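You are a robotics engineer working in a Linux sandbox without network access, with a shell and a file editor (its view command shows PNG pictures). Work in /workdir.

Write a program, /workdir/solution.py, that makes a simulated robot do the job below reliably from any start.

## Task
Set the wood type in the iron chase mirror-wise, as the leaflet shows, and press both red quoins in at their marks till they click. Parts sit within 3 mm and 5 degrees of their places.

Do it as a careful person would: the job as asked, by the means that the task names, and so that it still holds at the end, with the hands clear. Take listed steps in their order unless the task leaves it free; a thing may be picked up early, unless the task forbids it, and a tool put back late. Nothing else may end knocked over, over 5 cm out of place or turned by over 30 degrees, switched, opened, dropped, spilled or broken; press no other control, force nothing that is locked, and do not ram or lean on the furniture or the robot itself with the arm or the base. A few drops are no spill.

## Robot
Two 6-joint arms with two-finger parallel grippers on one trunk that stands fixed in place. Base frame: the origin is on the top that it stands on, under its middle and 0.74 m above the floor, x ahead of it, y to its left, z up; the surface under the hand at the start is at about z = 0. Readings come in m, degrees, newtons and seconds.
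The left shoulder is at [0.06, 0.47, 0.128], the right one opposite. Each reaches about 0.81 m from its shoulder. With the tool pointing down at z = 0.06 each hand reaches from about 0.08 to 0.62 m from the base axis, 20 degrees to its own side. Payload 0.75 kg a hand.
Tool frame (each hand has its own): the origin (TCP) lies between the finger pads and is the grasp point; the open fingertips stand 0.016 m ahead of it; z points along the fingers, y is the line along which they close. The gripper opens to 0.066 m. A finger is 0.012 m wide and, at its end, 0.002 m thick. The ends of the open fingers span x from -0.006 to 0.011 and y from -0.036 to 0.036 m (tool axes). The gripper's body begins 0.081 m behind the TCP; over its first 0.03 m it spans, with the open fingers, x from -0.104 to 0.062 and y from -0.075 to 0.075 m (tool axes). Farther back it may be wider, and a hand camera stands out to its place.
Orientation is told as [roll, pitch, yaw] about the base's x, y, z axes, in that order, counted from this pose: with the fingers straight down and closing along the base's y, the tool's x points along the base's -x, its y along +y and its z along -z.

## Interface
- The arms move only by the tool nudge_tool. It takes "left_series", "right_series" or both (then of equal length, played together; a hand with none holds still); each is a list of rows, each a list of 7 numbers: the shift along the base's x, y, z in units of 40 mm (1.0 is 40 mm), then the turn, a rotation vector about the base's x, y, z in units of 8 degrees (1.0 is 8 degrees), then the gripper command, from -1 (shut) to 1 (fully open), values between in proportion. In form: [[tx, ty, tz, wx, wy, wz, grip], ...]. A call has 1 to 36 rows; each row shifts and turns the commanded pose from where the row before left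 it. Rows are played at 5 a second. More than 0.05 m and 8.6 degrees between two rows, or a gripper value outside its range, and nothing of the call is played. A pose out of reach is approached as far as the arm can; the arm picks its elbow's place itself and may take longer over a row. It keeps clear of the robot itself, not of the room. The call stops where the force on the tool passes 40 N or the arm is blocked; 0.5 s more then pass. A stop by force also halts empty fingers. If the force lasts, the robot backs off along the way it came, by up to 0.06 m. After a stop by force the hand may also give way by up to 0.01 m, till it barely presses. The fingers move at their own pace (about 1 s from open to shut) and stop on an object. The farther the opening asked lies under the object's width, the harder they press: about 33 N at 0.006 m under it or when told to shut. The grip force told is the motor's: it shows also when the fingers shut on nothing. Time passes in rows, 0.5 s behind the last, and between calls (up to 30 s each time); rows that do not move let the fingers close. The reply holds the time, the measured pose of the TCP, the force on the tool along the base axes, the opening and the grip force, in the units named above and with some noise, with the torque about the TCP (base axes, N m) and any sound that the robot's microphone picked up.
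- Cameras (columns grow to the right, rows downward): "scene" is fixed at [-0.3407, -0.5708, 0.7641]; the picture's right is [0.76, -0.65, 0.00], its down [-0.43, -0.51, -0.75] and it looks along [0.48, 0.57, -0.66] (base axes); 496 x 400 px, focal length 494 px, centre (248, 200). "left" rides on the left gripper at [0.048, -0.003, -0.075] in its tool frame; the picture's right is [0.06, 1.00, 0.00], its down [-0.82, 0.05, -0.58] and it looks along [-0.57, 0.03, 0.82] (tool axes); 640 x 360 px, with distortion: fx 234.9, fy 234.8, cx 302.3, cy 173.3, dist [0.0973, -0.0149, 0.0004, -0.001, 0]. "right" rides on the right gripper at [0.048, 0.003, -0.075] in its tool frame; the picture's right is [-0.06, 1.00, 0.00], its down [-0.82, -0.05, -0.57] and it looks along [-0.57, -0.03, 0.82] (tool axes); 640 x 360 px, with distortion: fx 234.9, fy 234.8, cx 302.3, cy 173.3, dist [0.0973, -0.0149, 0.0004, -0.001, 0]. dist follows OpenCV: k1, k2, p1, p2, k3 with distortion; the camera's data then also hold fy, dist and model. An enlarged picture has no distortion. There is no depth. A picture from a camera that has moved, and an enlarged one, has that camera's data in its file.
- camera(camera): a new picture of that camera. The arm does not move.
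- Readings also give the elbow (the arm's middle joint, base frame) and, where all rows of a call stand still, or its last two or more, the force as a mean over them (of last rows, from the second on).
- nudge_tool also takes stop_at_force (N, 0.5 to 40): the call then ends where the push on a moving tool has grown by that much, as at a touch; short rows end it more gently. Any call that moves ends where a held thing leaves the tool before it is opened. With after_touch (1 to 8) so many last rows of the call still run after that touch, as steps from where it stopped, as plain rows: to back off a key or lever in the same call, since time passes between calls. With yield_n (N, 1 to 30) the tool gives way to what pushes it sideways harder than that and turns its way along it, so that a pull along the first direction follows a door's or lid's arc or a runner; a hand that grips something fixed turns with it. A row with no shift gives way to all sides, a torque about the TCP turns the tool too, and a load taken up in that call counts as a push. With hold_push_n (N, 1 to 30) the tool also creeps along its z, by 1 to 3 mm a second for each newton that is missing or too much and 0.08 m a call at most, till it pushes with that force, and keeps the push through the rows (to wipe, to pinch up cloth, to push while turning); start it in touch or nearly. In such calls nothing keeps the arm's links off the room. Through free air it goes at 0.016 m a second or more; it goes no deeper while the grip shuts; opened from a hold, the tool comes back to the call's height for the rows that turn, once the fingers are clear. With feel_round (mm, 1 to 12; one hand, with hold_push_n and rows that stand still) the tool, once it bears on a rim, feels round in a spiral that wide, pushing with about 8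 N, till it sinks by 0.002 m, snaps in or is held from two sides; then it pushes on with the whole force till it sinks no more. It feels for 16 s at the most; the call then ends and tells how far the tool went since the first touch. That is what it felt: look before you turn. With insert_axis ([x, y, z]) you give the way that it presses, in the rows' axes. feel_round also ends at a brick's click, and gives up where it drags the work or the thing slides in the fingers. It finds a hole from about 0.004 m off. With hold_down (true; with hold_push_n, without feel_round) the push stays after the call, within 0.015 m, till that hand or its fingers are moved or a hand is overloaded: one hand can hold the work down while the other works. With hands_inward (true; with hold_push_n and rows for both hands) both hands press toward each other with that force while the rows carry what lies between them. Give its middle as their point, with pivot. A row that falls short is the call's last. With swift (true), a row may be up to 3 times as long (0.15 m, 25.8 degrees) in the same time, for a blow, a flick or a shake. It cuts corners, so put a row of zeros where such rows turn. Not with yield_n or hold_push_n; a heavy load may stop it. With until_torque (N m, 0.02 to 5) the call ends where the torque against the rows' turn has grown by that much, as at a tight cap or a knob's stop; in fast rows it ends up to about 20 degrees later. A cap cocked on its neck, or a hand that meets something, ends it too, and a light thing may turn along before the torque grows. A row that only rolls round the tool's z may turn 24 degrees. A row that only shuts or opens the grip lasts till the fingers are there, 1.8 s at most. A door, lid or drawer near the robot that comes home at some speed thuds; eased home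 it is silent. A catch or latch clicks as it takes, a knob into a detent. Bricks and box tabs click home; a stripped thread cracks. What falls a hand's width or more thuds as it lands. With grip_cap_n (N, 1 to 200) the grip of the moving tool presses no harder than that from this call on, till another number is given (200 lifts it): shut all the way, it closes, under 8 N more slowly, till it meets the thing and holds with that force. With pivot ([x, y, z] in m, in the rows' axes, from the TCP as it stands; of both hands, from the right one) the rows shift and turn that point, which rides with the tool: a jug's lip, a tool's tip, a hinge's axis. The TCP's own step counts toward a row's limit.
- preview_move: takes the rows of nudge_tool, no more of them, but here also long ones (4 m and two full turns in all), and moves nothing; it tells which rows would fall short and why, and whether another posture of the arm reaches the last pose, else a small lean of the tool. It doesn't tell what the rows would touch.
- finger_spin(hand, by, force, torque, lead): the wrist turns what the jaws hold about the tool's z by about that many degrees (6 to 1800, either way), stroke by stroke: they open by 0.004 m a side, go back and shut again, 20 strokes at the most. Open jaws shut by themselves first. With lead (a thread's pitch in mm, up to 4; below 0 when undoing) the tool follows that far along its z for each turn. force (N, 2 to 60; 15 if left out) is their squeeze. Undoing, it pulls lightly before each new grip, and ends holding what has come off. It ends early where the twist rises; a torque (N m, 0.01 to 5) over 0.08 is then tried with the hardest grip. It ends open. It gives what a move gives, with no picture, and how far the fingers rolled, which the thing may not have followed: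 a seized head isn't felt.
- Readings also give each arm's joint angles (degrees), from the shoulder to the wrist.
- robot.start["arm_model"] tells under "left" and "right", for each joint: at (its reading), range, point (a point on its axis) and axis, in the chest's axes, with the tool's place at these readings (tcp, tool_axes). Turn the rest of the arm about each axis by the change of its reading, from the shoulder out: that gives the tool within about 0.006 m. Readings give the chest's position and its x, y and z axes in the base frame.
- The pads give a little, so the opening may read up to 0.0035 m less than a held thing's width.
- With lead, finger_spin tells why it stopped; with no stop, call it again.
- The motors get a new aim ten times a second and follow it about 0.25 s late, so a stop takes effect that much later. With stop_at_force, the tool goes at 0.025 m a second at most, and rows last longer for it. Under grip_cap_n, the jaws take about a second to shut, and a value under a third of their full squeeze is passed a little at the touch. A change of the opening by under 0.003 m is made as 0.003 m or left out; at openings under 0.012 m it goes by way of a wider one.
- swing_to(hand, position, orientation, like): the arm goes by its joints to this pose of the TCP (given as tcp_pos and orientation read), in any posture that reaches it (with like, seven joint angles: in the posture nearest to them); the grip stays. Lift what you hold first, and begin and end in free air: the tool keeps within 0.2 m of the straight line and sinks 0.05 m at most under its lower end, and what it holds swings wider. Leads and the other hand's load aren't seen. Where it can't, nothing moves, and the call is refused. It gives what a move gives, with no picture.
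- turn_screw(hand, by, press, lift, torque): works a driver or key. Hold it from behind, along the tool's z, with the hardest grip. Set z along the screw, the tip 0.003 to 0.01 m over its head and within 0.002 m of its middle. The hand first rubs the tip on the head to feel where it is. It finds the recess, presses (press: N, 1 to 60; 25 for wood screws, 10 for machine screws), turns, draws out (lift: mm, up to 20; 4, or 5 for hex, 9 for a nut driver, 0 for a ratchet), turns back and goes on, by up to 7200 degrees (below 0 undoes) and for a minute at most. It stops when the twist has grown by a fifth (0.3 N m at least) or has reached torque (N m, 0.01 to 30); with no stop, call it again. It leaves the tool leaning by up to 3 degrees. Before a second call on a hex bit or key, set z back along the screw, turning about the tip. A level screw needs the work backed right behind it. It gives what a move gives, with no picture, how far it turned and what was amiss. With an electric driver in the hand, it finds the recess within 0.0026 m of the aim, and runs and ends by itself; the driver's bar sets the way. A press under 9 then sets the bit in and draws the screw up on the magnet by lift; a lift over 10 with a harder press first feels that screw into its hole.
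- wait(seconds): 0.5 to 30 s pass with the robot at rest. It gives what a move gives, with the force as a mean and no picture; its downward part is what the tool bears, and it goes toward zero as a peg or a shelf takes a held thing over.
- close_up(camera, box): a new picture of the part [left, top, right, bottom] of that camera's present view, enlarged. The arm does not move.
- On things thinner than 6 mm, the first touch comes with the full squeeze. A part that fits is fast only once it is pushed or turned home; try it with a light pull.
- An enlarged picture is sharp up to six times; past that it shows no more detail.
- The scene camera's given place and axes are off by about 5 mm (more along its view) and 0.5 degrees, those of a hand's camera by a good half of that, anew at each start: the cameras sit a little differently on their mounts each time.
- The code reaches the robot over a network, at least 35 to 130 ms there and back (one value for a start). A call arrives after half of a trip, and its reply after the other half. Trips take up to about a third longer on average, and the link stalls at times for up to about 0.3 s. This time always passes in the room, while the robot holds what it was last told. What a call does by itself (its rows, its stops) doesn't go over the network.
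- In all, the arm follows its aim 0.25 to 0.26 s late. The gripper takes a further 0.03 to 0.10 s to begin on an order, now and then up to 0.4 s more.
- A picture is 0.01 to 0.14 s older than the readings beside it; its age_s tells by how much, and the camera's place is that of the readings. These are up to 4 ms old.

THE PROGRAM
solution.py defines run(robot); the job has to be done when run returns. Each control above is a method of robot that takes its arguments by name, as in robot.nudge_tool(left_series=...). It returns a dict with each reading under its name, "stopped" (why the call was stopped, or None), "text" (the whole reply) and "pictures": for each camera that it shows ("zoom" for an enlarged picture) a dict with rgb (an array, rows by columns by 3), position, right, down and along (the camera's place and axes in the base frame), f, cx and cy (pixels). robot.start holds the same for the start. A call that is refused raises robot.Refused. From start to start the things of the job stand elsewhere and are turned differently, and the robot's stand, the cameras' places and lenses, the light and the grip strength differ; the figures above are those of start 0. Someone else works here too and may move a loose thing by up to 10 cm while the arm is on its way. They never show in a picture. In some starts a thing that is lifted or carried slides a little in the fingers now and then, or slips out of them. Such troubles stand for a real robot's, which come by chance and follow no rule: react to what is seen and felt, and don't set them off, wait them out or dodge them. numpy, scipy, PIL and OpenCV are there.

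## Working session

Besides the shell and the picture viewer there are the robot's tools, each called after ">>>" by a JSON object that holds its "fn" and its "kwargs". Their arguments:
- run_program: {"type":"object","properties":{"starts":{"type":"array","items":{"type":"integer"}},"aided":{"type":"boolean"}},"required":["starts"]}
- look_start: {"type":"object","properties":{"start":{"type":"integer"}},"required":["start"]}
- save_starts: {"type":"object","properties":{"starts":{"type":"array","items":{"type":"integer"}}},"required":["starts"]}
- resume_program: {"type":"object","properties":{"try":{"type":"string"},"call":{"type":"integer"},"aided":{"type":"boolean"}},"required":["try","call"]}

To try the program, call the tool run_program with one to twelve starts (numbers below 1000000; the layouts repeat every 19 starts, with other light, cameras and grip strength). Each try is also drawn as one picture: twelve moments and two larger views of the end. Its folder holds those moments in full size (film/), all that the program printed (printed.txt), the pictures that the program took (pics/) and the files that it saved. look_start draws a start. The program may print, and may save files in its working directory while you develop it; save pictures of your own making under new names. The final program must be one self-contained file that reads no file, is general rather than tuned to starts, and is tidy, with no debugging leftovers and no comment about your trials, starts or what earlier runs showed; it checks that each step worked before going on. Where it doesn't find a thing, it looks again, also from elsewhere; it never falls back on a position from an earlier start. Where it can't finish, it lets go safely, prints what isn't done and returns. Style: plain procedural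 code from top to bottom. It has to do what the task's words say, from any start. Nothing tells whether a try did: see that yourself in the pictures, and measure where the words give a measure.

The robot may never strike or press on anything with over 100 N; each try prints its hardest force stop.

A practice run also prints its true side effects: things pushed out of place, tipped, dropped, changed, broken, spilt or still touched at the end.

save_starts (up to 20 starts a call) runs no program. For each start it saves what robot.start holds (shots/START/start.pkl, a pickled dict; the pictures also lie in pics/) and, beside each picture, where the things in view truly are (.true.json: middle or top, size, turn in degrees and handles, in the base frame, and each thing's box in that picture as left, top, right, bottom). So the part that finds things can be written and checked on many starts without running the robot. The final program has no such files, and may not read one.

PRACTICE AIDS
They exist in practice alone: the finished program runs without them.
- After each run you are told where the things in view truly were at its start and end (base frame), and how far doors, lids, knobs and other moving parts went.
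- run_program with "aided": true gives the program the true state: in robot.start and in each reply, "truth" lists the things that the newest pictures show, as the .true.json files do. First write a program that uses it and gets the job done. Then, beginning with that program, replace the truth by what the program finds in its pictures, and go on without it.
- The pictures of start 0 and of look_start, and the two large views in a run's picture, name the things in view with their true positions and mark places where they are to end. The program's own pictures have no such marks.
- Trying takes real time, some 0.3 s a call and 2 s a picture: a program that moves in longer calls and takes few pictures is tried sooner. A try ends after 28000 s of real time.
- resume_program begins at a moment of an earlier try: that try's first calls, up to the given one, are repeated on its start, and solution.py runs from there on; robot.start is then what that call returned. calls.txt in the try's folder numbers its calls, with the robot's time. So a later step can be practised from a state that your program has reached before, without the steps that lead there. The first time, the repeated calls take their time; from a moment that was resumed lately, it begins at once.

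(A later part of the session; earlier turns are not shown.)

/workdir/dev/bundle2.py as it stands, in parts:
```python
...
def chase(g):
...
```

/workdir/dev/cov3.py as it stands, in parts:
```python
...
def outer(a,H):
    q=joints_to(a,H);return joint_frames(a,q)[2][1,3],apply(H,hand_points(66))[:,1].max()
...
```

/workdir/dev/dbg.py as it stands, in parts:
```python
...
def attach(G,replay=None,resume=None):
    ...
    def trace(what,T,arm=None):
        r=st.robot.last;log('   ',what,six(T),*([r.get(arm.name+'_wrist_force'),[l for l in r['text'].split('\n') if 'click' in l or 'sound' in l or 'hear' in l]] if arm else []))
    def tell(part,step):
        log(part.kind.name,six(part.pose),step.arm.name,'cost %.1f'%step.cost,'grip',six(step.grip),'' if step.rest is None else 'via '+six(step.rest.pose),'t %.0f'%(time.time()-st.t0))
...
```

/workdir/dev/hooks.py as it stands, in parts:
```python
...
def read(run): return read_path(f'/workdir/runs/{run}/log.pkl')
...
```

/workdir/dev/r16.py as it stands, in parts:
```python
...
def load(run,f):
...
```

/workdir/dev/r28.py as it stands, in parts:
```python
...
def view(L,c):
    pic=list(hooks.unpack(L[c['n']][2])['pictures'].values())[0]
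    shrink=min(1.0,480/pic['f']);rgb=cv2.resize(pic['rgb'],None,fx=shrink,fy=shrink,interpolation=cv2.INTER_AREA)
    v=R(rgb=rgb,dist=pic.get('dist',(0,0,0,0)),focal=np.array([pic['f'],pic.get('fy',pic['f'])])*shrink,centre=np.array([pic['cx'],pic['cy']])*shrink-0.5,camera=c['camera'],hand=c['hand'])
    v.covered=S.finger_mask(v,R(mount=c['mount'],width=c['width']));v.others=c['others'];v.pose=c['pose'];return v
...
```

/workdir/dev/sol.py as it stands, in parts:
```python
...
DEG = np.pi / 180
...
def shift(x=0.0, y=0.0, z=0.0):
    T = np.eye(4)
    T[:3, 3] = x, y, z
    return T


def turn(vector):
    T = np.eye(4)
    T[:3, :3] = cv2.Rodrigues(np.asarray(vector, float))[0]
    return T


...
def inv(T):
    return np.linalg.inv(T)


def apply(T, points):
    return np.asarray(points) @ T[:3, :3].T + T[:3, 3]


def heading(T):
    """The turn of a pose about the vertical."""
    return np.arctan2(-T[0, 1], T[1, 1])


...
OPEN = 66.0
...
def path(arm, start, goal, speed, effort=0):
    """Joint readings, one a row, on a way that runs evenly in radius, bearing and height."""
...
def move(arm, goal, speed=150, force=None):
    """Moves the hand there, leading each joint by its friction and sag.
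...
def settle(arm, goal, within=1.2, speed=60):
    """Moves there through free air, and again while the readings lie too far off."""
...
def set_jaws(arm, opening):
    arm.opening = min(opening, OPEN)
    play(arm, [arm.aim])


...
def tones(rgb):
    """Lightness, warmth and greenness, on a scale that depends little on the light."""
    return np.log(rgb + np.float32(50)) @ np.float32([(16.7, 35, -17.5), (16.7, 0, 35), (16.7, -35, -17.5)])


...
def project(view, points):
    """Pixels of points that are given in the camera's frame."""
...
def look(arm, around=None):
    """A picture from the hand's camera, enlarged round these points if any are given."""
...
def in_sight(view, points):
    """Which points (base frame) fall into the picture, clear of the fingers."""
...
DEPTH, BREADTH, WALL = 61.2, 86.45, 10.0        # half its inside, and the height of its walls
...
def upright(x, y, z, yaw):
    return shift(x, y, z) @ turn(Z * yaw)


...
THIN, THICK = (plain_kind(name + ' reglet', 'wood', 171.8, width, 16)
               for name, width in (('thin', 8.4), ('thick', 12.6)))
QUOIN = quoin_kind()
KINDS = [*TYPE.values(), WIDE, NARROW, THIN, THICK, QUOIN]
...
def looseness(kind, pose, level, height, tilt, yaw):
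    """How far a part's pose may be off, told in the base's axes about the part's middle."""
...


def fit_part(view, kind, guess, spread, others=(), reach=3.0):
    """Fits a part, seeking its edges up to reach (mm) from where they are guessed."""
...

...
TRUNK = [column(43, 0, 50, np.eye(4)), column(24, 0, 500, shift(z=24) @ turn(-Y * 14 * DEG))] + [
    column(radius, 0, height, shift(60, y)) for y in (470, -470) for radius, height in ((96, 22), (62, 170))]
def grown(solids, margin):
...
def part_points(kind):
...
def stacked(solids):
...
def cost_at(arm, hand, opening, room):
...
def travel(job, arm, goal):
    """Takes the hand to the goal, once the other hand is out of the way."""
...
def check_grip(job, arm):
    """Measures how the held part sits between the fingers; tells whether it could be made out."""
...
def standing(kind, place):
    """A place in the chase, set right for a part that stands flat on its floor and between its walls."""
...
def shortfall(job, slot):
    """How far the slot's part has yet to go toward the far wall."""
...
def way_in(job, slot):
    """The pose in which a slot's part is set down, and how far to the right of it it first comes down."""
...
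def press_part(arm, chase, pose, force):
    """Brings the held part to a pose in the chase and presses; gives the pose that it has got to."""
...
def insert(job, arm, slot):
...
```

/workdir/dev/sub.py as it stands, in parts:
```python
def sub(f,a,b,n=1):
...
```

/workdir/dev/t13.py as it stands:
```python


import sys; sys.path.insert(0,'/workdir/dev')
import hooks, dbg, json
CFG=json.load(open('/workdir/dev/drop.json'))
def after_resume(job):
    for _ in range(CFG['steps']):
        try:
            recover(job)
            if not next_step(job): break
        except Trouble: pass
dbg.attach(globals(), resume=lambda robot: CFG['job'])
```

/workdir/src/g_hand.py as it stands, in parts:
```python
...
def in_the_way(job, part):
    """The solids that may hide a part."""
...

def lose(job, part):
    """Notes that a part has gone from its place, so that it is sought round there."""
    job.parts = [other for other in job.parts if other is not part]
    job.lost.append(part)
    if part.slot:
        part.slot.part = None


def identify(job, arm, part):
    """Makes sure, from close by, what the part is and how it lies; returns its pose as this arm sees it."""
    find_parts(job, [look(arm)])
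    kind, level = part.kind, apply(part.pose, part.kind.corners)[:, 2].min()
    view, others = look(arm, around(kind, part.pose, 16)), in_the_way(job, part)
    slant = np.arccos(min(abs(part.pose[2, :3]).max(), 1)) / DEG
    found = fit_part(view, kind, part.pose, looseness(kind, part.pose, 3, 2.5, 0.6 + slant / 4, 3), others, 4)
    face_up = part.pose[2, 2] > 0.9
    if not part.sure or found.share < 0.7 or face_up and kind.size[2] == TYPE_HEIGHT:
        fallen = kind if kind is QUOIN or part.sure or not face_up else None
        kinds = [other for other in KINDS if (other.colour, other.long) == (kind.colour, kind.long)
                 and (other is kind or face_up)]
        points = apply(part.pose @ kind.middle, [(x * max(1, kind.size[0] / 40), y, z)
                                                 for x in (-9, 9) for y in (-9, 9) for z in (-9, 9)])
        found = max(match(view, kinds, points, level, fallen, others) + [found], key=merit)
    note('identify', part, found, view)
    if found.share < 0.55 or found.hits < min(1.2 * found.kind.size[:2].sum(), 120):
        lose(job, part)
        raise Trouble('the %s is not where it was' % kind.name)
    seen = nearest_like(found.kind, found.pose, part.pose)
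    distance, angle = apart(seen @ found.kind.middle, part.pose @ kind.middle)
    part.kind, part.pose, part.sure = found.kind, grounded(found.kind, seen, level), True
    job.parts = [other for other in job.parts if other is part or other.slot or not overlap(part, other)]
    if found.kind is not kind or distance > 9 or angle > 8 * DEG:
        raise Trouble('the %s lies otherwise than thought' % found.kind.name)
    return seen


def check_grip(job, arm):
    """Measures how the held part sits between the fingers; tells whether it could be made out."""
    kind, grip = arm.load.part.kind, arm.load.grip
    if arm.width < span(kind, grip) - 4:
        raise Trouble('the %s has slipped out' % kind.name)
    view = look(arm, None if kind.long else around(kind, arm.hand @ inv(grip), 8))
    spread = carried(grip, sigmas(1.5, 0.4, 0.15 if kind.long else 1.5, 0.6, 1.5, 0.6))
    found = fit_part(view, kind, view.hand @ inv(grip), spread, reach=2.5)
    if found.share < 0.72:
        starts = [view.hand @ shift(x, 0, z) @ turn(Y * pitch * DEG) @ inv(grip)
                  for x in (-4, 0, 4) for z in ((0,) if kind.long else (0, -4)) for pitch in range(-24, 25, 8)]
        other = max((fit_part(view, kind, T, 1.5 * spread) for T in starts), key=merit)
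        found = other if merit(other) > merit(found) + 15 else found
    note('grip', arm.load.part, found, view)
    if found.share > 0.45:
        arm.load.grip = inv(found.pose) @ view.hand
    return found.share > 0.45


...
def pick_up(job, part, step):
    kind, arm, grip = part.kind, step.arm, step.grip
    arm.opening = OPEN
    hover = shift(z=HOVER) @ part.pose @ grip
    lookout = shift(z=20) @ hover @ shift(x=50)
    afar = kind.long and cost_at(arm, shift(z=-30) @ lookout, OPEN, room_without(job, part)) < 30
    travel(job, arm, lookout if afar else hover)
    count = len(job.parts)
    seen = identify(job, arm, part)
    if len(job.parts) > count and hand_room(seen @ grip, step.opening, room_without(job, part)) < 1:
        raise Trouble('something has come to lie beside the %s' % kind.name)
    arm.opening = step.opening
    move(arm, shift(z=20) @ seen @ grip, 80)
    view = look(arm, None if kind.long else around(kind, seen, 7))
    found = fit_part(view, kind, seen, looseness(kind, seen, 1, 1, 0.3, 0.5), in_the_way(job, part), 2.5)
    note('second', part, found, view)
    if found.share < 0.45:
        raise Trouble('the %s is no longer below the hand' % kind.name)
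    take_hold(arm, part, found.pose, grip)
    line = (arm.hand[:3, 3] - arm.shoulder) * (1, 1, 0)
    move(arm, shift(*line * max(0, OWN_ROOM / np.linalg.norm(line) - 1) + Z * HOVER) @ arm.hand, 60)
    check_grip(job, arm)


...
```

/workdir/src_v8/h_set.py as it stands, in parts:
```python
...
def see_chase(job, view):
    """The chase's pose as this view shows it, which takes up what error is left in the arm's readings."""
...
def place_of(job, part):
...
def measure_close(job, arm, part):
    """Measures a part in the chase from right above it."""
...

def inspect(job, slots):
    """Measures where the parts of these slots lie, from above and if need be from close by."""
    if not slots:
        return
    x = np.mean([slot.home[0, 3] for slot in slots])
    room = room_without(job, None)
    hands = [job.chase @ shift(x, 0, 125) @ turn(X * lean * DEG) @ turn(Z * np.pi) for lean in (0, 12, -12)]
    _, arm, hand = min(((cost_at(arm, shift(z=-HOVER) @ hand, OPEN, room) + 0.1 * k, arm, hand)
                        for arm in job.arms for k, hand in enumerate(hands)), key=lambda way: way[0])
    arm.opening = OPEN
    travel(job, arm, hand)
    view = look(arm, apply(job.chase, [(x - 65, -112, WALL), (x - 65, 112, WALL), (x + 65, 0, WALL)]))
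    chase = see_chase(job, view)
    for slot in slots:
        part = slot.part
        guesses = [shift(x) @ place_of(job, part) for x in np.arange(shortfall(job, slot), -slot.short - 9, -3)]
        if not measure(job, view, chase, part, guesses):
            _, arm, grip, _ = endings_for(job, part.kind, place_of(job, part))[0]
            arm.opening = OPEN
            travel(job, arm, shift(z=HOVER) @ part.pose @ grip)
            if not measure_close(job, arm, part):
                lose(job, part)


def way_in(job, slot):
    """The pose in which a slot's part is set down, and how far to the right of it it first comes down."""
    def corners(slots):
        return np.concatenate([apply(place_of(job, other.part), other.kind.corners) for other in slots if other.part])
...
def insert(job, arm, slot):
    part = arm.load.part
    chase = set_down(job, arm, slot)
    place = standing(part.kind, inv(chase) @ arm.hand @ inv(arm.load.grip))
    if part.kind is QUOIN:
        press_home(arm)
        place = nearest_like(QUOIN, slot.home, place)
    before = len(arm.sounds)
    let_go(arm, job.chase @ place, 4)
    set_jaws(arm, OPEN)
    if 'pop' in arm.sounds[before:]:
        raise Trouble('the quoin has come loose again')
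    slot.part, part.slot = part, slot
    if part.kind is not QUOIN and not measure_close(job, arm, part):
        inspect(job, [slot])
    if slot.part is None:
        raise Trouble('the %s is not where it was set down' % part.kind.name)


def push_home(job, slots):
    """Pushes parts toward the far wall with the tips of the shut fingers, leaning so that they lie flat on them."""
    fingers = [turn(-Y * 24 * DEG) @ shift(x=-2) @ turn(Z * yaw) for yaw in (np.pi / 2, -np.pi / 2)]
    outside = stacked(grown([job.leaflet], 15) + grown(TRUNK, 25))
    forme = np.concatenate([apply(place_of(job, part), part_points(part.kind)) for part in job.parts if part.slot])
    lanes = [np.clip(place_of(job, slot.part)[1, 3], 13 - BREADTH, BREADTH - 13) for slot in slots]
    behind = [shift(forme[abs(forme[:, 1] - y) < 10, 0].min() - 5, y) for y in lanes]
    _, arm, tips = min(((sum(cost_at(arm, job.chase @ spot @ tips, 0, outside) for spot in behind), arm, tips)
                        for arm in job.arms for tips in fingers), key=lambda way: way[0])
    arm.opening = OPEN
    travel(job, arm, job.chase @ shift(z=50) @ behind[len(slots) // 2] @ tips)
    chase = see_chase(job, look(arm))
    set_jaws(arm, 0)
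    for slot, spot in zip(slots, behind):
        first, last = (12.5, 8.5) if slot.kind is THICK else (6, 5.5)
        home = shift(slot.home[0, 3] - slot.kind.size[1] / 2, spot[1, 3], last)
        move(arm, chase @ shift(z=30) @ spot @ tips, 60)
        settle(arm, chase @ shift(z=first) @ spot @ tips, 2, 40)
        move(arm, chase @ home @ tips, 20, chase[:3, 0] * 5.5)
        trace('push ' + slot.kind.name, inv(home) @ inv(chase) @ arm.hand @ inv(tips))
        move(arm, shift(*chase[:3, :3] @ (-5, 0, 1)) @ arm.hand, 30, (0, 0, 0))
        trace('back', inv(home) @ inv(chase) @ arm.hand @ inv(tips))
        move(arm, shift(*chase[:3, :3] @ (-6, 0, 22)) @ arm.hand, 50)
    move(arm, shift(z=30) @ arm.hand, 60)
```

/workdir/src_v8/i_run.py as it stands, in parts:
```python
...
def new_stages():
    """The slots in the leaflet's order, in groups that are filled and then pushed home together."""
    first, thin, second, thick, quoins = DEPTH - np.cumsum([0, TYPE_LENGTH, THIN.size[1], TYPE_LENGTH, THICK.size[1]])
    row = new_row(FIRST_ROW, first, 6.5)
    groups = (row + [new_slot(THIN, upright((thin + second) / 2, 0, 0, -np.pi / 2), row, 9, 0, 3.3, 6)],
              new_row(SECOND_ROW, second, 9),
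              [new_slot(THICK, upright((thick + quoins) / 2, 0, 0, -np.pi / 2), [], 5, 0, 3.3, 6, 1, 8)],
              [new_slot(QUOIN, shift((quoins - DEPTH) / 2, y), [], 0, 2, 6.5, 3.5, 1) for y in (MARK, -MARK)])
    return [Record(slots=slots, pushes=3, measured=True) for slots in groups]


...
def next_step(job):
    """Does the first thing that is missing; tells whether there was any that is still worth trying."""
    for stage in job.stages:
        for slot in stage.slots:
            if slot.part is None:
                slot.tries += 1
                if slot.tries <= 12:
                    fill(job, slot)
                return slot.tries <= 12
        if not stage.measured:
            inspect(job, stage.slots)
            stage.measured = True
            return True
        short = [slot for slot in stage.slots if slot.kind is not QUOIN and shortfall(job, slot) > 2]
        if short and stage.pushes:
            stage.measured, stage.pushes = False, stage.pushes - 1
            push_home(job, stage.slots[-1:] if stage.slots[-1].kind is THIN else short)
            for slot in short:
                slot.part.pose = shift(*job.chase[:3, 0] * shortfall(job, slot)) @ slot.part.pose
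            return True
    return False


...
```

```bash
cd /workdir; cat > dev/r30.py <<'E'
import sys;sys.path.insert(0,'/workdir/dev')
import pickle,numpy as np,sol as S
from sol import *
kinds={k.name:k for k in KINDS};rows=[]
def warm(view,points):
    return cv2.remap(view.tones[...,1],project(view,apply(inv(view.camera),points)).astype(np.float32),None,cv2.INTER_LINEAR)
for run,c,ch,v in pickle.load(open('/workdir/dev/reg.pkl','rb')):
    v.tones=tones(v.rgb);kind=kinds[c['kind']];chase=ch['pose'];pose=chase@standing(kind,inv(chase)@c['pose'])
    for side in (1,-1):
        pts=apply(pose,[[(side*x,y,16) for y in (-2,0,2)] for x in BREADTH+np.arange(3,30)])
        w=np.median(warm(v,pts),1);ok=in_sight(v,pts).all(1)
        rim=np.median(warm(v,apply(pose,[[(side*(BREADTH+8),y,WALL) for y in range(-20,21,2)]])))
        wood=np.median(warm(v,apply(pose,[[(side*x,0,16) for x in range(40,80,2)]])))
        med=np.median(v.tones[...,1])
        r=(w-rim)/(wood-rim)
        rows.append((min(r[:2]),r[0],wood-rim,rim-med,int(np.cumprod((r>.5)&ok).sum()),int(np.cumprod((w>med+4.5)&ok).sum()),int(ok.sum()),run,c['n'],kind.name[:5],side))
print(len(rows))
for r in sorted(rows,key=lambda r:-r[0])[:8]: print('%.2f %.2f | %.1f %.1f'%r[:4],*r[4:])
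a=np.array([r[:7] for r in rows]);print(a.min(0).round(2),a.max(0).round(2))
E
python3 dev/r30.py; python3 dev/r29.py "[(1,.24,.4,.12,.6,.06,.6),(.8,.3,.4,.15,.5,.05,.5),(.83,.2,.33,.1,.5,.05,.5)]"; grep -n "def cost_at" -A22 src/f_plan.py
```

```text
244
0.96 0.96 | 19.1 0.9 19 19 27 049_start6010 305 thin  -1
0.03 0.03 | 13.1 0.2 0 0 27 030_start2006 655 thick 1
0.02 0.03 | 11.3 -0.3 0 0 27 037_start4027 593 thick 1
0.02 0.02 | 18.2 1.0 0 0 27 049_start6001 300 thin  -1
0.02 0.04 | 8.9 -0.6 0 0 27 049_start6002 623 thick 1
0.02 0.02 | 18.7 0.1 0 0 27 030_start2005 314 thin  -1
0.02 0.03 | 13.9 0.7 0 0 27 047_start5016 301 thin  -1
0.01 0.01 | 10.1 -0.3 0 0 27 031_start3010 571 thick 1
[-0.06 -0.04  8.58 -2.19  0.    0.   27.  ] [ 0.96  0.96 21.71  1.55 19.   19.   27.  ]
(1, 0.24, 0.4, 0.12, 0.6, 0.06, 0.6)
    thin  59 x -0.2±1.0 z 0.1±0.8 sh 0.78 [('2007', -2.3, -0.1), ('3002', -2.3, 1.4), ('6004', -1.9, 1.6), ('4061', -1.8, 0.6)]
    thick 59 x 0.2±1.1 z 0.5±0.8 sh 0.79 [('6007', 3.4, 0.4), ('2006', 3.3, 0.2), ('2004', -2.4, -0.3), ('1043', -2.2, 0.4)]
(0.8, 0.3, 0.4, 0.15, 0.5, 0.05, 0.5)
    thin  59 x -0.2±1.0 z 0.2±0.8 sh 0.78 [('2007', -4.1, 0.4), ('3002', -2.4, 1.6), ('6004', -1.8, 1.7), ('4061', -1.6, 0.6)]
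    thick 59 x 0.4±1.3 z 0.6±0.8 sh 0.79 [('3002', 4.2, 2.1), ('6007', 3.8, 0.6), ('2006', 3.7, 0.4), ('4066', 3.0, 1.9)]
(0.83, 0.2, 0.33, 0.1, 0.5, 0.05, 0.5)
    thin  59 x -0.2±0.9 z 0.2±0.8 sh 0.78 [('2007', -3.4, 0.3), ('3002', -2.2, 1.3), ('6004', -1.8, 1.4), ('3001', 1.6, 2.5)]
    thick 59 x 0.4±1.2 z 0.5±0.9 sh 0.79 [('6007', 4.1, 0.8), ('2006', 3.7, 0.4), ('4066', 3.1, 1.9), ('2004', -2.6, -0.4)]
58:def cost_at(arm, hand, opening, room):
59-    cost = awkwardness(arm, hand)
60-    if cost == np.inf:
61-        return cost
62-    gap = hand_room(hand, opening, room)
63-    return cost + (max(0, 11 - gap) / 4) ** 2 if gap > 1 else np.inf
64-
65-
66-def route(job, arm, goal):
67-    """The stops of a way through free air to the goal, drawn in and lifted as far as need be."""
68-    room = room_without(job, arm.load and arm.load.part)
69-
70-    def gap(hand):
71-        gaps = [hand_room(hand, arm.opening if arm.load is None else arm.width, room)]
72-        if arm.load:
73-            points = apply(hand @ inv(arm.load.grip), part_points(arm.load.part.kind))
74-            gaps += [clearance(points, room).min(), points[:, 2].min()]
75-        return min(gaps)
76-
77-    def drawn_in(hand, reach, lift):
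78-        line = (hand[:3, 3] - arm.shoulder) * (1, 1, 0)
79-        radius = np.linalg.norm(line)
80-        return shift(*line * (np.clip(radius, 240, reach) / radius - 1) + Z * lift) @ hand
```

```bash
cd /workdir; cat > dev/e30.py <<'E'
import sys; sys.path.insert(0,'dev')
from sub import sub
sub('g_hand.py', '''def lose(job, part):''', '''def slack(kind):
    """How freely a close view may lift and tilt a part: of a reglet it shows too little to tell."""
    return 0.4 if kind.long else 1


def lose(job, part):''')
sub('g_hand.py', '''    found = fit_part(view, kind, part.pose, looseness(kind, part.pose, 3, 2.5, 0.6 + slant / 4, 3), others, 4)
''', '''    free = slack(kind) if slant < 1 else 1
    spread = looseness(kind, part.pose, 3, 2.5 * free, 0.6 * free + slant / 4, 3)
    found = fit_part(view, kind, part.pose, spread, others, 4)
''')
sub('g_hand.py', '''    found = fit_part(view, kind, view.hand @ inv(grip), spread, reach=2.5)
''', '''    found = fit_part(view, kind, view.hand @ inv(grip), spread * np.tile((slack(kind), 1), 3), reach=2.5)
''')
sub('g_hand.py', '''    found = fit_part(view, kind, seen, looseness(kind, seen, 1, 1, 0.3, 0.5), in_the_way(job, part), 2.5)
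''', '''    spread = looseness(kind, seen, 1, slack(kind), 0.3 * slack(kind), 0.5)
    found = fit_part(view, kind, seen, spread, in_the_way(job, part), 2.5)
''')
sub('h_set.py', '''def inspect(job, slots):''', '''def overhang(view, pose):
    """How far a reglet's wood reaches out over the rim, along the x of the pose in which it would be seated."""
    def warmth(xs, ys):
        points = apply(pose, [[(x, y, THIN.size[2]) for y in ys] for x in xs])
        pixels = project(view, apply(inv(view.camera), points)).astype(np.float32)
        return np.median(cv2.remap(view.tones[..., 1], pixels, None, cv2.INTER_LINEAR), 1)

    for side in (1, -1):
        wood = np.median(warmth(side * np.arange(40, 80), (-2, 0, 2)))
        iron = np.median(warmth(side * (BREADTH + np.arange(2, 7)), (-20, -16, -12, 12, 16, 20)))
        xs = side * (BREADTH + np.arange(3, 30))
        wooden = (warmth(xs, (-2, 0, 2)) > (wood + iron) / 2) & in_sight(view, apply(pose, np.outer(xs, X) + 16 * Z))
        if wood > iron + 4 and wooden[:2].all():
            return side * (3 + np.cumprod(wooden).sum())
    return 0


def inspect(job, slots):''')
sub('h_set.py', '''            if not measure_close(job, arm, part):
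                lose(job, part)

''', '''            if not measure_close(job, arm, part):
                lose(job, part)
        if slot.part and part.kind.long:
            part.pose = part.pose @ shift(overhang(view, chase @ place_of(job, part)))
            trace('seat', place_of(job, part))

''')
sub('h_set.py', '''    if part.kind is not QUOIN and not measure_close(job, arm, part):''', '''    if part.kind.long or part.kind is not QUOIN and not measure_close(job, arm, part):''')
s=open('src/h_set.py').read()
i=s.index('def push_home')
s=s[:i]+'''def push(job, strokes):
    """Pushes with the tips of the shut fingers, leaning so that they lie flat on what they push.

    A stroke is a first and a last pose in the chase, and runs along their x.
    """
    fingers = [turn(-Y * 24 * DEG) @ shift(x=-2) @ turn(Z * yaw) for yaw in (np.pi / 2, -np.pi / 2)]
    outside = stacked(grown([job.leaflet], 15) + grown(TRUNK, 25))
    _, arm, tips = min(((sum(cost_at(arm, job.chase @ first @ tips, 0, outside) for first, _ in strokes), arm, tips)
                        for arm in job.arms for tips in fingers), key=lambda way: way[0])
    arm.opening = OPEN
    travel(job, arm, job.chase @ shift(z=44) @ strokes[len(strokes) // 2][0] @ tips)
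    chase = see_chase(job, look(arm))
    set_jaws(arm, 0)
    for first, last in strokes:
        axes = (chase @ first)[:3, :3]
        move(arm, chase @ shift(z=24) @ first @ tips, 60)
        settle(arm, chase @ first @ tips, 2, 40)
        move(arm, chase @ last @ tips, 20, axes @ (5.5, 0, 0))
        trace('push', inv(last) @ inv(chase) @ arm.hand @ inv(tips))
        move(arm, shift(*axes @ (-5, 0, 1)) @ arm.hand, 30, (0, 0, 0))
        move(arm, shift(*axes @ (-6, 0, 22)) @ arm.hand, 50)
    move(arm, shift(z=30) @ arm.hand, 60)


def push_home(job, slots):
    """Pushes the parts of these slots toward the far wall, with all that stands before them."""
    forme = np.concatenate([apply(place_of(job, part), part_points(part.kind)) for part in job.parts if part.slot])
    strokes = []
    for slot in slots:
        y = np.clip(place_of(job, slot.part)[1, 3], 13 - BREADTH, BREADTH - 13)
        first, last = (12.5, 8.5) if slot.kind is THICK else (6, 5.5)
        strokes.append((shift(forme[abs(forme[:, 1] - y) < 10, 0].min() - 5, y, first),
                        shift(slot.home[0, 3] - slot.kind.size[1] / 2, y, last)))
    push(job, strokes)


def push_in(job, part):
    """Pushes a reglet off the rim by the end that rests there, so that it drops between the walls."""
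    place = place_of(job, part)
    inward = upright(place[0, 3], 0, WALL + 5, heading(place) + np.pi * (place[1, 0] * place[1, 3] > 0))
    push(job, [(inward @ shift(-BREADTH - abs(place[1, 3]) - 6), inward @ shift(0.5 - BREADTH))])
    part.pose = job.chase @ standing(part.kind, place)

'''
open('src/h_set.py','w').write(s)
sub('i_run.py', '''                return slot.tries <= 12
''', '''                return slot.tries <= 12
            if slot.kind.long and abs(place_of(job, slot.part)[1, 3]) > 3 and slot.tries < 6:
                slot.tries, stage.measured = slot.tries + 1, False
                push_in(job, slot.part)
                return True
''')
E
python3 dev/e30.py && dev/build.sh dev/t13.py; cat dev/build.sh; dev/lg.sh 049_start6010 262 332 | cut -c1-150; grep -n "^3[0-9][0-9] \|^29[0-9] " runs/049_start6010/calls.txt | head -3
```

```text
#!/bin/bash
# build.sh [tail file]: joins the sources; with a tail file the result is a development build
cd /workdir; cat src/[a-y]_*.py > dev/sol.py
if [ -n "$1" ]; then cat dev/sol.py $1 > solution.py; else grep -vE '^\s+(note|trace|tell)\(' dev/sol.py | sed 's/, hit=hit//' > solution.py; fi
python3 -m py_compile solution.py
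[264] chase  0.76 n 275 st 1.0 | -2.1 -0.7 0.4 0.1 -0.2 0.1
[265] place P 0.89 n 255 st 1.1 | 31.9 -71.9 0.1 -0.1 -0.1 -90.1
[265] thin reglet 433.1 186.2 0.4 -0.8 -0.8 63.2 left cost 0.8 grip 0.0 0.0 7.9 -15.7 0.0 179.3  t 1048
[269] identify thin reglet 0.80 n 349 st 8.4 | 431.3 182.8 -5.1 -0.3 -1.8 -116.9
[271] second thin reglet 0.78 n 263 st 1.4 | 430.8 181.9 -4.9 -0.5 -1.9 -117.0
[276] grip thin reglet 0.78 n 216 st 3.9 | moved -6.7 0.0 0.2 0.1 -3.0 0.1 | grip -6.9 0.1 6.2 -20.3 -0.1 178.7 w 7.2
[278] grip thin reglet 0.80 n 216 st 0.3 | moved -0.4 0.1 0.1 0.0 -0.3 -0.1 | grip -7.3 0.1 6.0 20.7 0.1 -178.8 w 7.2
[279] chase  0.85 n 130 st 0.2 | -0.5 0.4 -0.6 -0.1 0.1 0.0
[284] near 6.0 -0.8 5.6 0.0 0.2 0.1
[285] low 4.6 -1.0 -1.5 0.0 0.4 -0.0
[286] left -4.8 0.3 3.9 -0.1 -2.6 -0.1
[287] down -6.1 0.5 3.3 -0.0 0.0 -0.1
[292] chase  0.72 n 265 st 0.2 | -0.3 0.4 -0.8 -0.0 -0.2 -0.0
[293] place thin reglet 0.68 n 270 st 7.0 | -1.8 3.3 0.3 0.4 0.4 -89.8
[295] chase  0.86 n 277 st 0.4 | -0.6 -0.0 -0.7 -0.2 -0.2 -0.1
[299] push thin reglet 0.7 -0.0 0.2 0.2 0.1 -0.2
[300] back -4.9 0.6 0.4 0.1 -0.0 0.0
[305] chase  0.82 n 292 st 0.3 | 0.1 -1.0 -0.6 -0.1 -0.2 -0.0
[305] place & 0.79 n 371 st 2.8 | 40.1 68.0 0.5 0.3 0.3 -90.1
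[305] place wide spacer 0.91 n 95 st 0.3 | 40.4 37.1 -0.1 -0.0 0.0 -90.0
[305] place S 0.77 n 318 st 2.2 | 40.2 11.4 0.4 0.5 0.0 -90.1
[305] place T 0.75 n 266 st 2.0 | 40.3 -14.5 0.4 0.4 -0.3 -89.9
[305] place O 0.74 n 278 st 1.6 | 40.2 -42.6 0.4 0.2 -0.2 -89.5
[305] place P 0.80 n 259 st 7.8 | 40.1 -72.3 0.9 0.1 -0.7 -89.9
[305] place thin reglet 0.79 n 435 st 0.7 | 15.1 -0.0 -0.1 0.3 -0.1 -90.4
[305] narrow spacer 321.7 374.0 0.0 0.1 -0.2 49.2 left cost 0.0 grip 0.0 0.0 7.5 0.0 0.0 180.0  t 1118
[309] identify narrow spacer 0.91 n 190 st 0.6 | 321.6 372.0 -0.5 0.2 -0.4 49.1
[311] second narrow spacer 0.90 n 190 st 0.3 | 321.7 371.5 -0.7 0.2 -0.4 49.0
[316] grip narrow spacer 0.78 n 137 st 0.2 | moved -0.4 -0.0 -0.3 -0.1 0.3 -0.1 | grip -0.4 -0.0 8.0 -0.6 -0.2 -179.9 w 41.0
[318] grip narrow spacer 0.75 n 138 st 0.0 | moved -0.1 0.0 -0.2 -0.0 -0.0 0.1 | grip -0.4 0.0 8.1 -0.5 -0.2 -180.0 w 41.0
[319] chase  0.74 n 435 st 0.2 | -0.4 0.1 -0.5 -0.1 -0.1 -0.0
[322] low 2.7 -0.7 2.6 -0.1 -0.0 -0.1
[323] left -0.4 -0.5 1.6 0.2 -0.1 -0.1
[324] down -0.8 -1.1 -0.7 -0.0 -0.1 -0.1
[329] chase  0.69 n 593 st 0.1 | -0.3 0.4 -0.4 -0.1 -0.0 0.0
[330] place narrow spacer 0.88 n 128 st 0.3 | -20.6 78.4 -0.1 -0.0 -0.1 -89.9
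[330] S 450.6 307.0 0.5 -1.1 -0.7 95.2 left cost 0.0 grip 0.0 0.0 11.0 0.0 0.0 180.0  t 1159
290:290 577.9 s nudge_tool
291:291 579.4 s nudge_tool
292:292 579.5 s camera
```

```bash
cd /workdir; cat > dev/e31.py <<'E'
import sys; sys.path.insert(0,'dev')
from sub import sub
sub('i_run.py', '''            if slot.kind.long and abs(place_of(job, slot.part)[1, 3]) > 3 and slot.tries < 6:
                slot.tries, stage.measured = slot.tries + 1, False
                push_in(job, slot.part)
                return True
''', '')
sub('i_run.py', '''        short = [slot for slot in stage.slots if slot.kind is not QUOIN and shortfall(job, slot) > 2]
        if short and stage.pushes:
            stage.measured, stage.pushes = False, stage.pushes - 1
            push_home(job, stage.slots[-1:] if stage.slots[-1].kind is THIN else short)
            for slot in short:
                slot.part.pose = shift(*job.chase[:3, 0] * shortfall(job, slot)) @ slot.part.pose
            return True
''', '''        last = stage.slots[-1]
        on_rim = last.kind.long and abs(place_of(job, last.part)[1, 3]) > 3
        short = [slot for slot in stage.slots if slot.kind is not QUOIN and shortfall(job, slot) > 2]
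        if stage.pushes and (on_rim or short):
            stage.measured, stage.pushes = False, stage.pushes - 1
            if on_rim:
                push_in(job, last.part)
            else:
                push_home(job, [last] if last.kind is THIN else short)
                for slot in short:
                    slot.part.pose = shift(*job.chase[:3, 0] * shortfall(job, slot)) @ slot.part.pose
            return True
''')
sub('i_run.py', 'pushes=3', 'pushes=4')
E
python3 dev/e31.py; cat > dev/t14.py <<'E'


import sys; sys.path.insert(0,'/workdir/dev')
import hooks, dbg
_set_down=set_down;_S=Record(rng=None,done=[])
def set_down(job,arm,slot):
    if not slot.kind.long or slot.kind.name in _S.done: return _set_down(job,arm,slot)
    if _S.rng is None: _S.rng=np.random.default_rng(int(abs(job.chase[0,3])*1000))
    _S.done.append(slot.kind.name)
    off=_S.rng.choice((-1,1))*_S.rng.uniform(3,20)
    print('RIM %s %.0f'%(slot.kind.name,off))
    start,gap=way_in(job,slot)
    travel(job,arm,job.chase@shift(0,off,35)@start@arm.load.grip)
    check_grip(job,arm);chase=see_chase(job,look(arm))
    settle(arm,chase@shift(0,off,22)@start@arm.load.grip)
    press_part(arm,chase,shift(0,off,10)@start,(slot.lean,0,-2))
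    return chase
dbg.attach(globals())
E
dev/build.sh dev/t14.py
```

```text
(no output)
```

>>> {"fn": "run_program", "kwargs": {"starts": [6013,6014,6015,6016,6017,6018]}}

```text
start 6013: the program ran to its end; ended at 1363 s after 766 calls; force stops 0; side effects: none; picture: runs/050_start6013/film.png
truly, at the start (base frame, m): letter p block middle [0.47, -0.203, 0.012], turned 119.0 degrees; letter o block middle [0.132, -0.094, 0.012], turned 89.0 degrees; letter t block middle [0.197, -0.422, 0.012], turned 80.0 degrees; letter s block middle [0.341, 0.128, 0.012], turned -98.0 degrees; wide spacer middle [0.227, 0.226, 0.008], turned -39.0 degrees; ampersand block middle [0.128, -0.219, 0.012], turned 158.0 degrees; thin reglet middle [0.324, 0.172, 0.008], turned -175.0 degrees; letter p block middle [0.201, 0.094, 0.012], turned 128.0 degrees; letter r block middle [0.333, -0.306, 0.012], turned 85.0 degrees; letter i block middle [0.103, 0.335, 0.012], turned -25.0 degrees; letter t block middle [0.488, 0.134, 0.012], turned -24.0 degrees; letter s block middle [0.047, -0.256, 0.012], turned 150.0 degrees; narrow spacer middle [0.279, 0.342, 0.008], turned -28.0 degrees; thick reglet middle [0.439, -0.417, 0.008], turned -18.0 degrees; wedge quoin middle [0.482, -0.113, 0.008], turned 102.0 degrees; wedge quoin middle [0.409, -0.309, 0.008], turned 102.0 degrees
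truly, at the end (base frame, m): letter p block middle [0.325, -0.172, 0.024], turned -90.0 degrees; letter o block middle [0.325, -0.142, 0.024], turned 90.0 degrees; letter t block middle [0.274, -0.069, 0.024], turned -90.0 degrees; letter s block middle [0.325, -0.088, 0.024], turned -90.0 degrees; wide spacer middle [0.325, -0.062, 0.02], turned -90.0 degrees; ampersand block middle [0.325, -0.032, 0.024], turned -90.0 degrees; thin reglet middle [0.3, -0.1, 0.02], turned -90.0 degrees; letter p block middle [0.274, -0.172, 0.024], turned -90.0 degrees; letter r block middle [0.274, -0.143, 0.024], turned -90.0 degrees; letter i block middle [0.274, -0.121, 0.024], turned 90.0 degrees; letter n block middle [0.274, -0.098, 0.024], turned -90.0 degrees; letter t block middle [0.325, -0.114, 0.024], turned -90.0 degrees; letter s block middle [0.274, -0.043, 0.024], turned -90.0 degrees; narrow spacer middle [0.274, -0.022, 0.02], turned -90.0 degrees; thick reglet middle [0.247, -0.1, 0.02], turned 90.0 degrees; wedge quoin middle [0.232, -0.055, 0.023], turned 90.0 degrees
[291] RIM thin reglet -5
[606] RIM thick reglet -19
[766] The forme is set, and both quoins have clicked home.

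start 6014: the program ran to its end; ended at 1435 s after 741 calls; force stops 0; side effects: none; picture: runs/050_start6014/film.png
truly, at the start (base frame, m): letter p block middle [0.324, -0.28, 0.012], turned -153.0 degrees; letter o block middle [0.165, -0.068, 0.012], turned -50.0 degrees; letter t block middle [0.435, -0.332, 0.012], turned -107.0 degrees; letter s block middle [0.265, 0.248, 0.012], turned -113.0 degrees; wide spacer middle [0.125, 0.212, 0.008], turned -64.0 degrees; ampersand block middle [0.145, -0.135, 0.012], turned 16.0 degrees; thin reglet middle [0.364, 0.327, 0.008], turned 81.0 degrees; letter p block middle [0.149, 0.332, 0.012], turned 145.0 degrees; letter r block middle [0.023, -0.147, 0.012], turned 0.0 degrees; letter i block middle [0.157, 0.001, 0.012], turned -32.0 degrees; letter n block middle [0.445, 0.032, 0.012], turned -52.0 degrees; letter t block middle [0.42, 0.285, 0.012], turned -155.0 degrees; letter s block middle [0.056, -0.325, 0.012], turned -44.0 degrees; narrow spacer middle [0.259, 0.387, 0.008], turned -9.0 degrees; thick reglet middle [0.396, -0.165, 0.008], turned -162.0 degrees; wedge quoin middle [0.382, 0.159, 0.008], turned -99.0 degrees
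truly, at the end (base frame, m): letter p block middle [0.325, -0.072, 0.024], turned -90.0 degrees; letter o block middle [0.325, -0.043, 0.024], turned -90.0 degrees; letter t block middle [0.274, 0.031, 0.024], turned -90.0 degrees; letter s block middle [0.325, 0.011, 0.024], turned -90.0 degrees; wide spacer middle [0.325, 0.037, 0.02], turned -90.0 degrees; ampersand block middle [0.325, 0.068, 0.024], turned -90.0 degrees; thin reglet middle [0.3, 0.0, 0.02], turned -90.0 degrees; letter p block middle [0.274, -0.072, 0.024], turned -90.0 degrees; letter r block middle [0.274, -0.043, 0.024], turned -90.0 degrees; letter i block middle [0.274, -0.021, 0.024], turned -90.0 degrees; letter n block middle [0.274, 0.002, 0.024], turned -90.0 degrees; letter t block middle [0.325, -0.015, 0.024], turned -90.0 degrees; letter s block middle [0.274, 0.056, 0.024], turned -90.0 degrees; narrow spacer middle [0.274, 0.078, 0.02], turned -90.0 degrees; thick reglet middle [0.247, 0.0, 0.02], turned -90.0 degrees; wedge quoin middle [0.232, 0.045, 0.023], turned 90.0 degrees
[144] Trouble: the wide spacer is not where it was
[263] Trouble: the letter P is not where it was
[308] RIM thin reglet -18
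[598] RIM thick reglet -3
[741] The forme is set, and both quoins have clicked home.

start 6015: the program ran to its end; ended at 1472 s after 858 calls; force stops 0; side effects: none; picture: runs/050_start6015/film.png
truly, at the start (base frame, m): letter p block middle [0.079, -0.274, 0.012], turned -81.0 degrees; letter o block middle [0.361, 0.14, 0.012], turned 6.0 degrees; letter t block middle [0.313, -0.296, 0.012], turned -27.0 degrees; letter s block middle [0.434, 0.073, 0.012], turned 49.0 degrees; wide spacer middle [0.079, -0.031, 0.008], turned -152.0 degrees; ampersand block middle [0.374, -0.386, 0.012], turned 105.0 degrees; thin reglet middle [0.156, 0.276, 0.008], turned -42.0 degrees; letter p block middle [0.23, 0.073, 0.012], turned -52.0 degrees; letter r block middle [0.151, -0.192, 0.012], turned 7.0 degrees; letter i block middle [0.081, -0.112, 0.012], turned 155.0 degrees; letter n block middle [0.441, -0.365, 0.012], turned -7.0 degrees; letter t block middle [0.255, 0.156, 0.012], turned 115.0 degrees; letter s block middle [0.385, -0.281, 0.012], turned -153.0 degrees; narrow spacer middle [0.082, 0.053, 0.008], turned -31.0 degrees; thick reglet middle [0.555, -0.39, 0.008], turned -71.0 degrees; wedge quoin middle [0.44, -0.119, 0.008], turned 131.0 degrees
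truly, at the end (base frame, m): letter p block middle [0.274, -0.172, 0.024], turned -90.0 degrees; letter o block middle [0.325, -0.142, 0.024], turned -90.0 degrees; letter t block middle [0.325, -0.114, 0.024], turned -90.0 degrees; letter s block middle [0.325, -0.088, 0.024], turned -90.0 degrees; wide spacer middle [0.325, -0.062, 0.02], turned 90.0 degrees; ampersand block middle [0.325, -0.032, 0.024], turned -90.0 degrees; thin reglet middle [0.3, -0.099, 0.02], turned -90.0 degrees; letter p block middle [0.325, -0.172, 0.024], turned -90.0 degrees; letter r block middle [0.274, -0.143, 0.024], turned -90.0 degrees; letter i block middle [0.274, -0.121, 0.024], turned -90.0 degrees; letter n block middle [0.274, -0.098, 0.024], turned -90.0 degrees; letter t block middle [0.274, -0.069, 0.024], turned -90.0 degrees; letter s block middle [0.274, -0.043, 0.024], turned -90.0 degrees; narrow spacer middle [0.274, -0.022, 0.02], turned -90.0 degrees; thick reglet middle [0.247, -0.1, 0.02], turned 90.0 degrees; wedge quoin middle [0.232, -0.055, 0.023], turned 90.0 degrees
[115] Trouble: the letter & is not where it was
[175] Trouble: the right arm was stopped: out of reach
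[375] RIM thin reglet -12
[661] RIM thick reglet -11
[858] The forme is set, and both quoins have clicked home.

start 6016: the program ran to its end; ended at 1541 s after 816 calls; force stops 0; side effects: none; picture: runs/050_start6016/film.png
truly, at the start (base frame, m): letter p block middle [0.273, -0.315, 0.012], turned -15.0 degrees; letter o block middle [0.434, 0.302, 0.012], turned 131.0 degrees; letter t block middle [0.411, -0.386, 0.012], turned -51.0 degrees; letter s block middle [0.263, 0.196, 0.012], turned 146.0 degrees; wide spacer middle [0.208, 0.252, 0.008], turned 11.0 degrees; ampersand block middle [0.1, -0.104, 0.012], turned -147.0 degrees; thin reglet middle [0.4, 0.213, 0.008], turned 29.0 degrees; letter p block middle [0.192, 0.102, 0.012], turned -142.0 degrees; letter r block middle [0.351, -0.311, 0.012], turned 116.0 degrees; letter i block middle [0.253, 0.107, 0.012], turned -172.0 degrees; letter n block middle [0.194, -0.296, 0.012], turned 120.0 degrees; letter t block middle [0.344, 0.093, 0.012], turned -92.0 degrees; letter s block middle [0.119, -0.348, 0.012], turned -28.0 degrees; narrow spacer middle [0.128, 0.052, 0.008], turned 10.0 degrees; thick reglet middle [0.48, -0.33, 0.008], turned 179.0 degrees; wedge quoin middle [0.405, 0.058, 0.008], turned 64.0 degrees
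truly, at the end (base frame, m): letter p block middle [0.325, -0.172, 0.024], turned -90.0 degrees; letter o block middle [0.325, -0.143, 0.024], turned 90.0 degrees; letter t block middle [0.274, -0.069, 0.024], turned -90.0 degrees; letter s block middle [0.325, -0.089, 0.024], turned -90.0 degrees; wide spacer middle [0.325, -0.063, 0.02], turned -90.0 degrees; ampersand block middle [0.325, -0.032, 0.024], turned -90.0 degrees; thin reglet middle [0.3, -0.1, 0.02], turned 90.0 degrees; letter p block middle [0.274, -0.172, 0.024], turned -90.0 degrees; letter r block middle [0.274, -0.143, 0.024], turned -90.0 degrees; letter i block middle [0.274, -0.122, 0.024], turned -90.0 degrees; letter n block middle [0.274, -0.098, 0.024], turned -90.0 degrees; letter t block middle [0.325, -0.115, 0.024], turned -90.0 degrees; letter s block middle [0.274, -0.043, 0.024], turned -90.0 degrees; narrow spacer middle [0.274, -0.022, 0.02], turned -90.0 degrees; thick reglet middle [0.247, -0.1, 0.02], turned -90.0 degrees; wedge quoin middle [0.232, -0.145, 0.023], turned 90.0 degrees
[146] Trouble: the left arm was stopped: stopped in row 8 (left hand): the held thing left the tool; the commanded pose is now the measured one
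[326] RIM thin reglet -5
[617] RIM thick reglet -5
[762] Trouble: the quoin is no longer below the hand
[766] Trouble: the quoin is not where it was
[816] The forme is set, and both quoins have clicked home.

start 6017: the program ran to its end; ended at 1320 s after 665 calls; force stops 0; side effects: none; picture: runs/050_start6017/film.png
truly, at the start (base frame, m): letter p block middle [0.272, -0.323, 0.012], turned 4.0 degrees; letter o block middle [0.289, 0.399, 0.012], turned -164.0 degrees; letter t block middle [0.189, -0.184, 0.012], turned 108.0 degrees; letter s block middle [0.316, 0.327, 0.012], turned -59.0 degrees; wide spacer middle [0.37, 0.481, 0.008], turned -93.0 degrees; ampersand block middle [0.138, 0.043, 0.012], turned 108.0 degrees; thin reglet middle [0.093, 0.261, 0.008], turned -16.0 degrees; letter p block middle [0.137, 0.148, 0.012], turned 33.0 degrees; letter r block middle [0.123, -0.069, 0.012], turned -177.0 degrees; letter i block middle [0.208, 0.189, 0.012], turned -174.0 degrees; letter n block middle [0.312, -0.162, 0.012], turned -78.0 degrees; letter t block middle [0.035, 0.165, 0.012], turned 147.0 degrees; letter s block middle [0.169, -0.243, 0.012], turned 12.0 degrees; narrow spacer middle [0.43, 0.076, 0.008], turned 46.0 degrees; thick reglet middle [0.405, -0.302, 0.008], turned -159.0 degrees; wedge quoin middle [0.39, 0.178, 0.008], turned 36.0 degrees
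truly, at the end (base frame, m): letter p block middle [0.325, -0.072, 0.024], turned -90.0 degrees; letter o block middle [0.325, -0.042, 0.024], turned -90.0 degrees; letter t block middle [0.325, -0.014, 0.024], turned -90.0 degrees; letter s block middle [0.274, 0.057, 0.024], turned -90.0 degrees; wide spacer middle [0.325, 0.038, 0.02], turned -90.0 degrees; ampersand block middle [0.325, 0.068, 0.024], turned -90.0 degrees; thin reglet middle [0.3, 0.0, 0.02], turned -90.0 degrees; letter p block middle [0.274, -0.072, 0.024], turned -90.0 degrees; letter r block middle [0.274, -0.043, 0.024], turned -90.0 degrees; letter i block middle [0.274, -0.022, 0.024], turned -90.0 degrees; letter n block middle [0.274, 0.002, 0.024], turned -90.0 degrees; letter t block middle [0.274, 0.031, 0.024], turned -90.0 degrees; letter s block middle [0.325, 0.012, 0.024], turned -90.0 degrees; narrow spacer middle [0.274, 0.078, 0.02], turned -90.0 degrees; thick reglet middle [0.247, 0.0, 0.02], turned -90.0 degrees; wedge quoin middle [0.232, 0.045, 0.023], turned 90.0 degrees
[269] RIM thin reglet -12
[530] RIM thick reglet 9
[665] The forme is set, and both quoins have clicked home.

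start 6018: the program ran to its end; ended at 1624 s after 789 calls; force stops 0; side effects: none; picture: runs/050_start6018/film.png
truly, at the start (base frame, m): letter p block middle [0.143, 0.045, 0.012], turned -65.0 degrees; letter o block middle [0.042, 0.316, 0.012], turned 98.0 degrees; letter t block middle [0.257, -0.184, 0.012], turned -66.0 degrees; letter s block middle [0.386, 0.161, 0.012], turned 174.0 degrees; wide spacer middle [0.4, 0.399, 0.008], turned -10.0 degrees; ampersand block middle [0.136, -0.127, 0.012], turned 65.0 degrees; thin reglet middle [0.184, 0.335, 0.008], turned -131.0 degrees; letter p block middle [0.538, 0.256, 0.012], turned 152.0 degrees; letter r block middle [0.213, -0.274, 0.012], turned -143.0 degrees; letter i block middle [0.447, 0.21, 0.012], turned 61.0 degrees; letter n block middle [0.469, 0.033, 0.012], turned -4.0 degrees; letter t block middle [0.068, 0.091, 0.012], turned 146.0 degrees; letter s block middle [0.477, -0.378, 0.012], turned 81.0 degrees; narrow spacer middle [0.214, 0.212, 0.008], turned 32.0 degrees; thick reglet middle [0.384, -0.202, 0.008], turned -140.0 degrees; wedge quoin middle [0.388, 0.038, 0.008], turned -64.0 degrees
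truly, at the end (base frame, m): letter p block middle [0.325, -0.072, 0.024], turned -90.0 degrees; letter o block middle [0.325, -0.042, 0.024], turned -90.0 degrees; letter t block middle [0.325, -0.014, 0.024], turned -90.0 degrees; letter s block middle [0.325, 0.011, 0.024], turned -90.0 degrees; wide spacer middle [0.325, 0.037, 0.02], turned 90.0 degrees; ampersand block middle [0.325, 0.068, 0.024], turned -90.0 degrees; thin reglet middle [0.3, 0.0, 0.02], turned 90.0 degrees; letter p block middle [0.274, -0.072, 0.024], turned -90.0 degrees; letter r block middle [0.274, -0.043, 0.024], turned -90.0 degrees; letter i block middle [0.274, -0.021, 0.024], turned -90.0 degrees; letter n block middle [0.274, 0.002, 0.024], turned -90.0 degrees; letter t block middle [0.274, 0.031, 0.024], turned -90.0 degrees; letter s block middle [0.274, 0.056, 0.024], turned -90.0 degrees; narrow spacer middle [0.274, 0.078, 0.02], turned -90.0 degrees; thick reglet middle [0.247, 0.0, 0.02], turned -90.0 degrees; wedge quoin middle [0.232, -0.045, 0.023], turned 90.0 degrees
[275] RIM thin reglet -10
[372] Trouble: the letter S is not where it was
[620] RIM thick reglet -12
[789] The forme is set, and both quoins have clicked home.
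```

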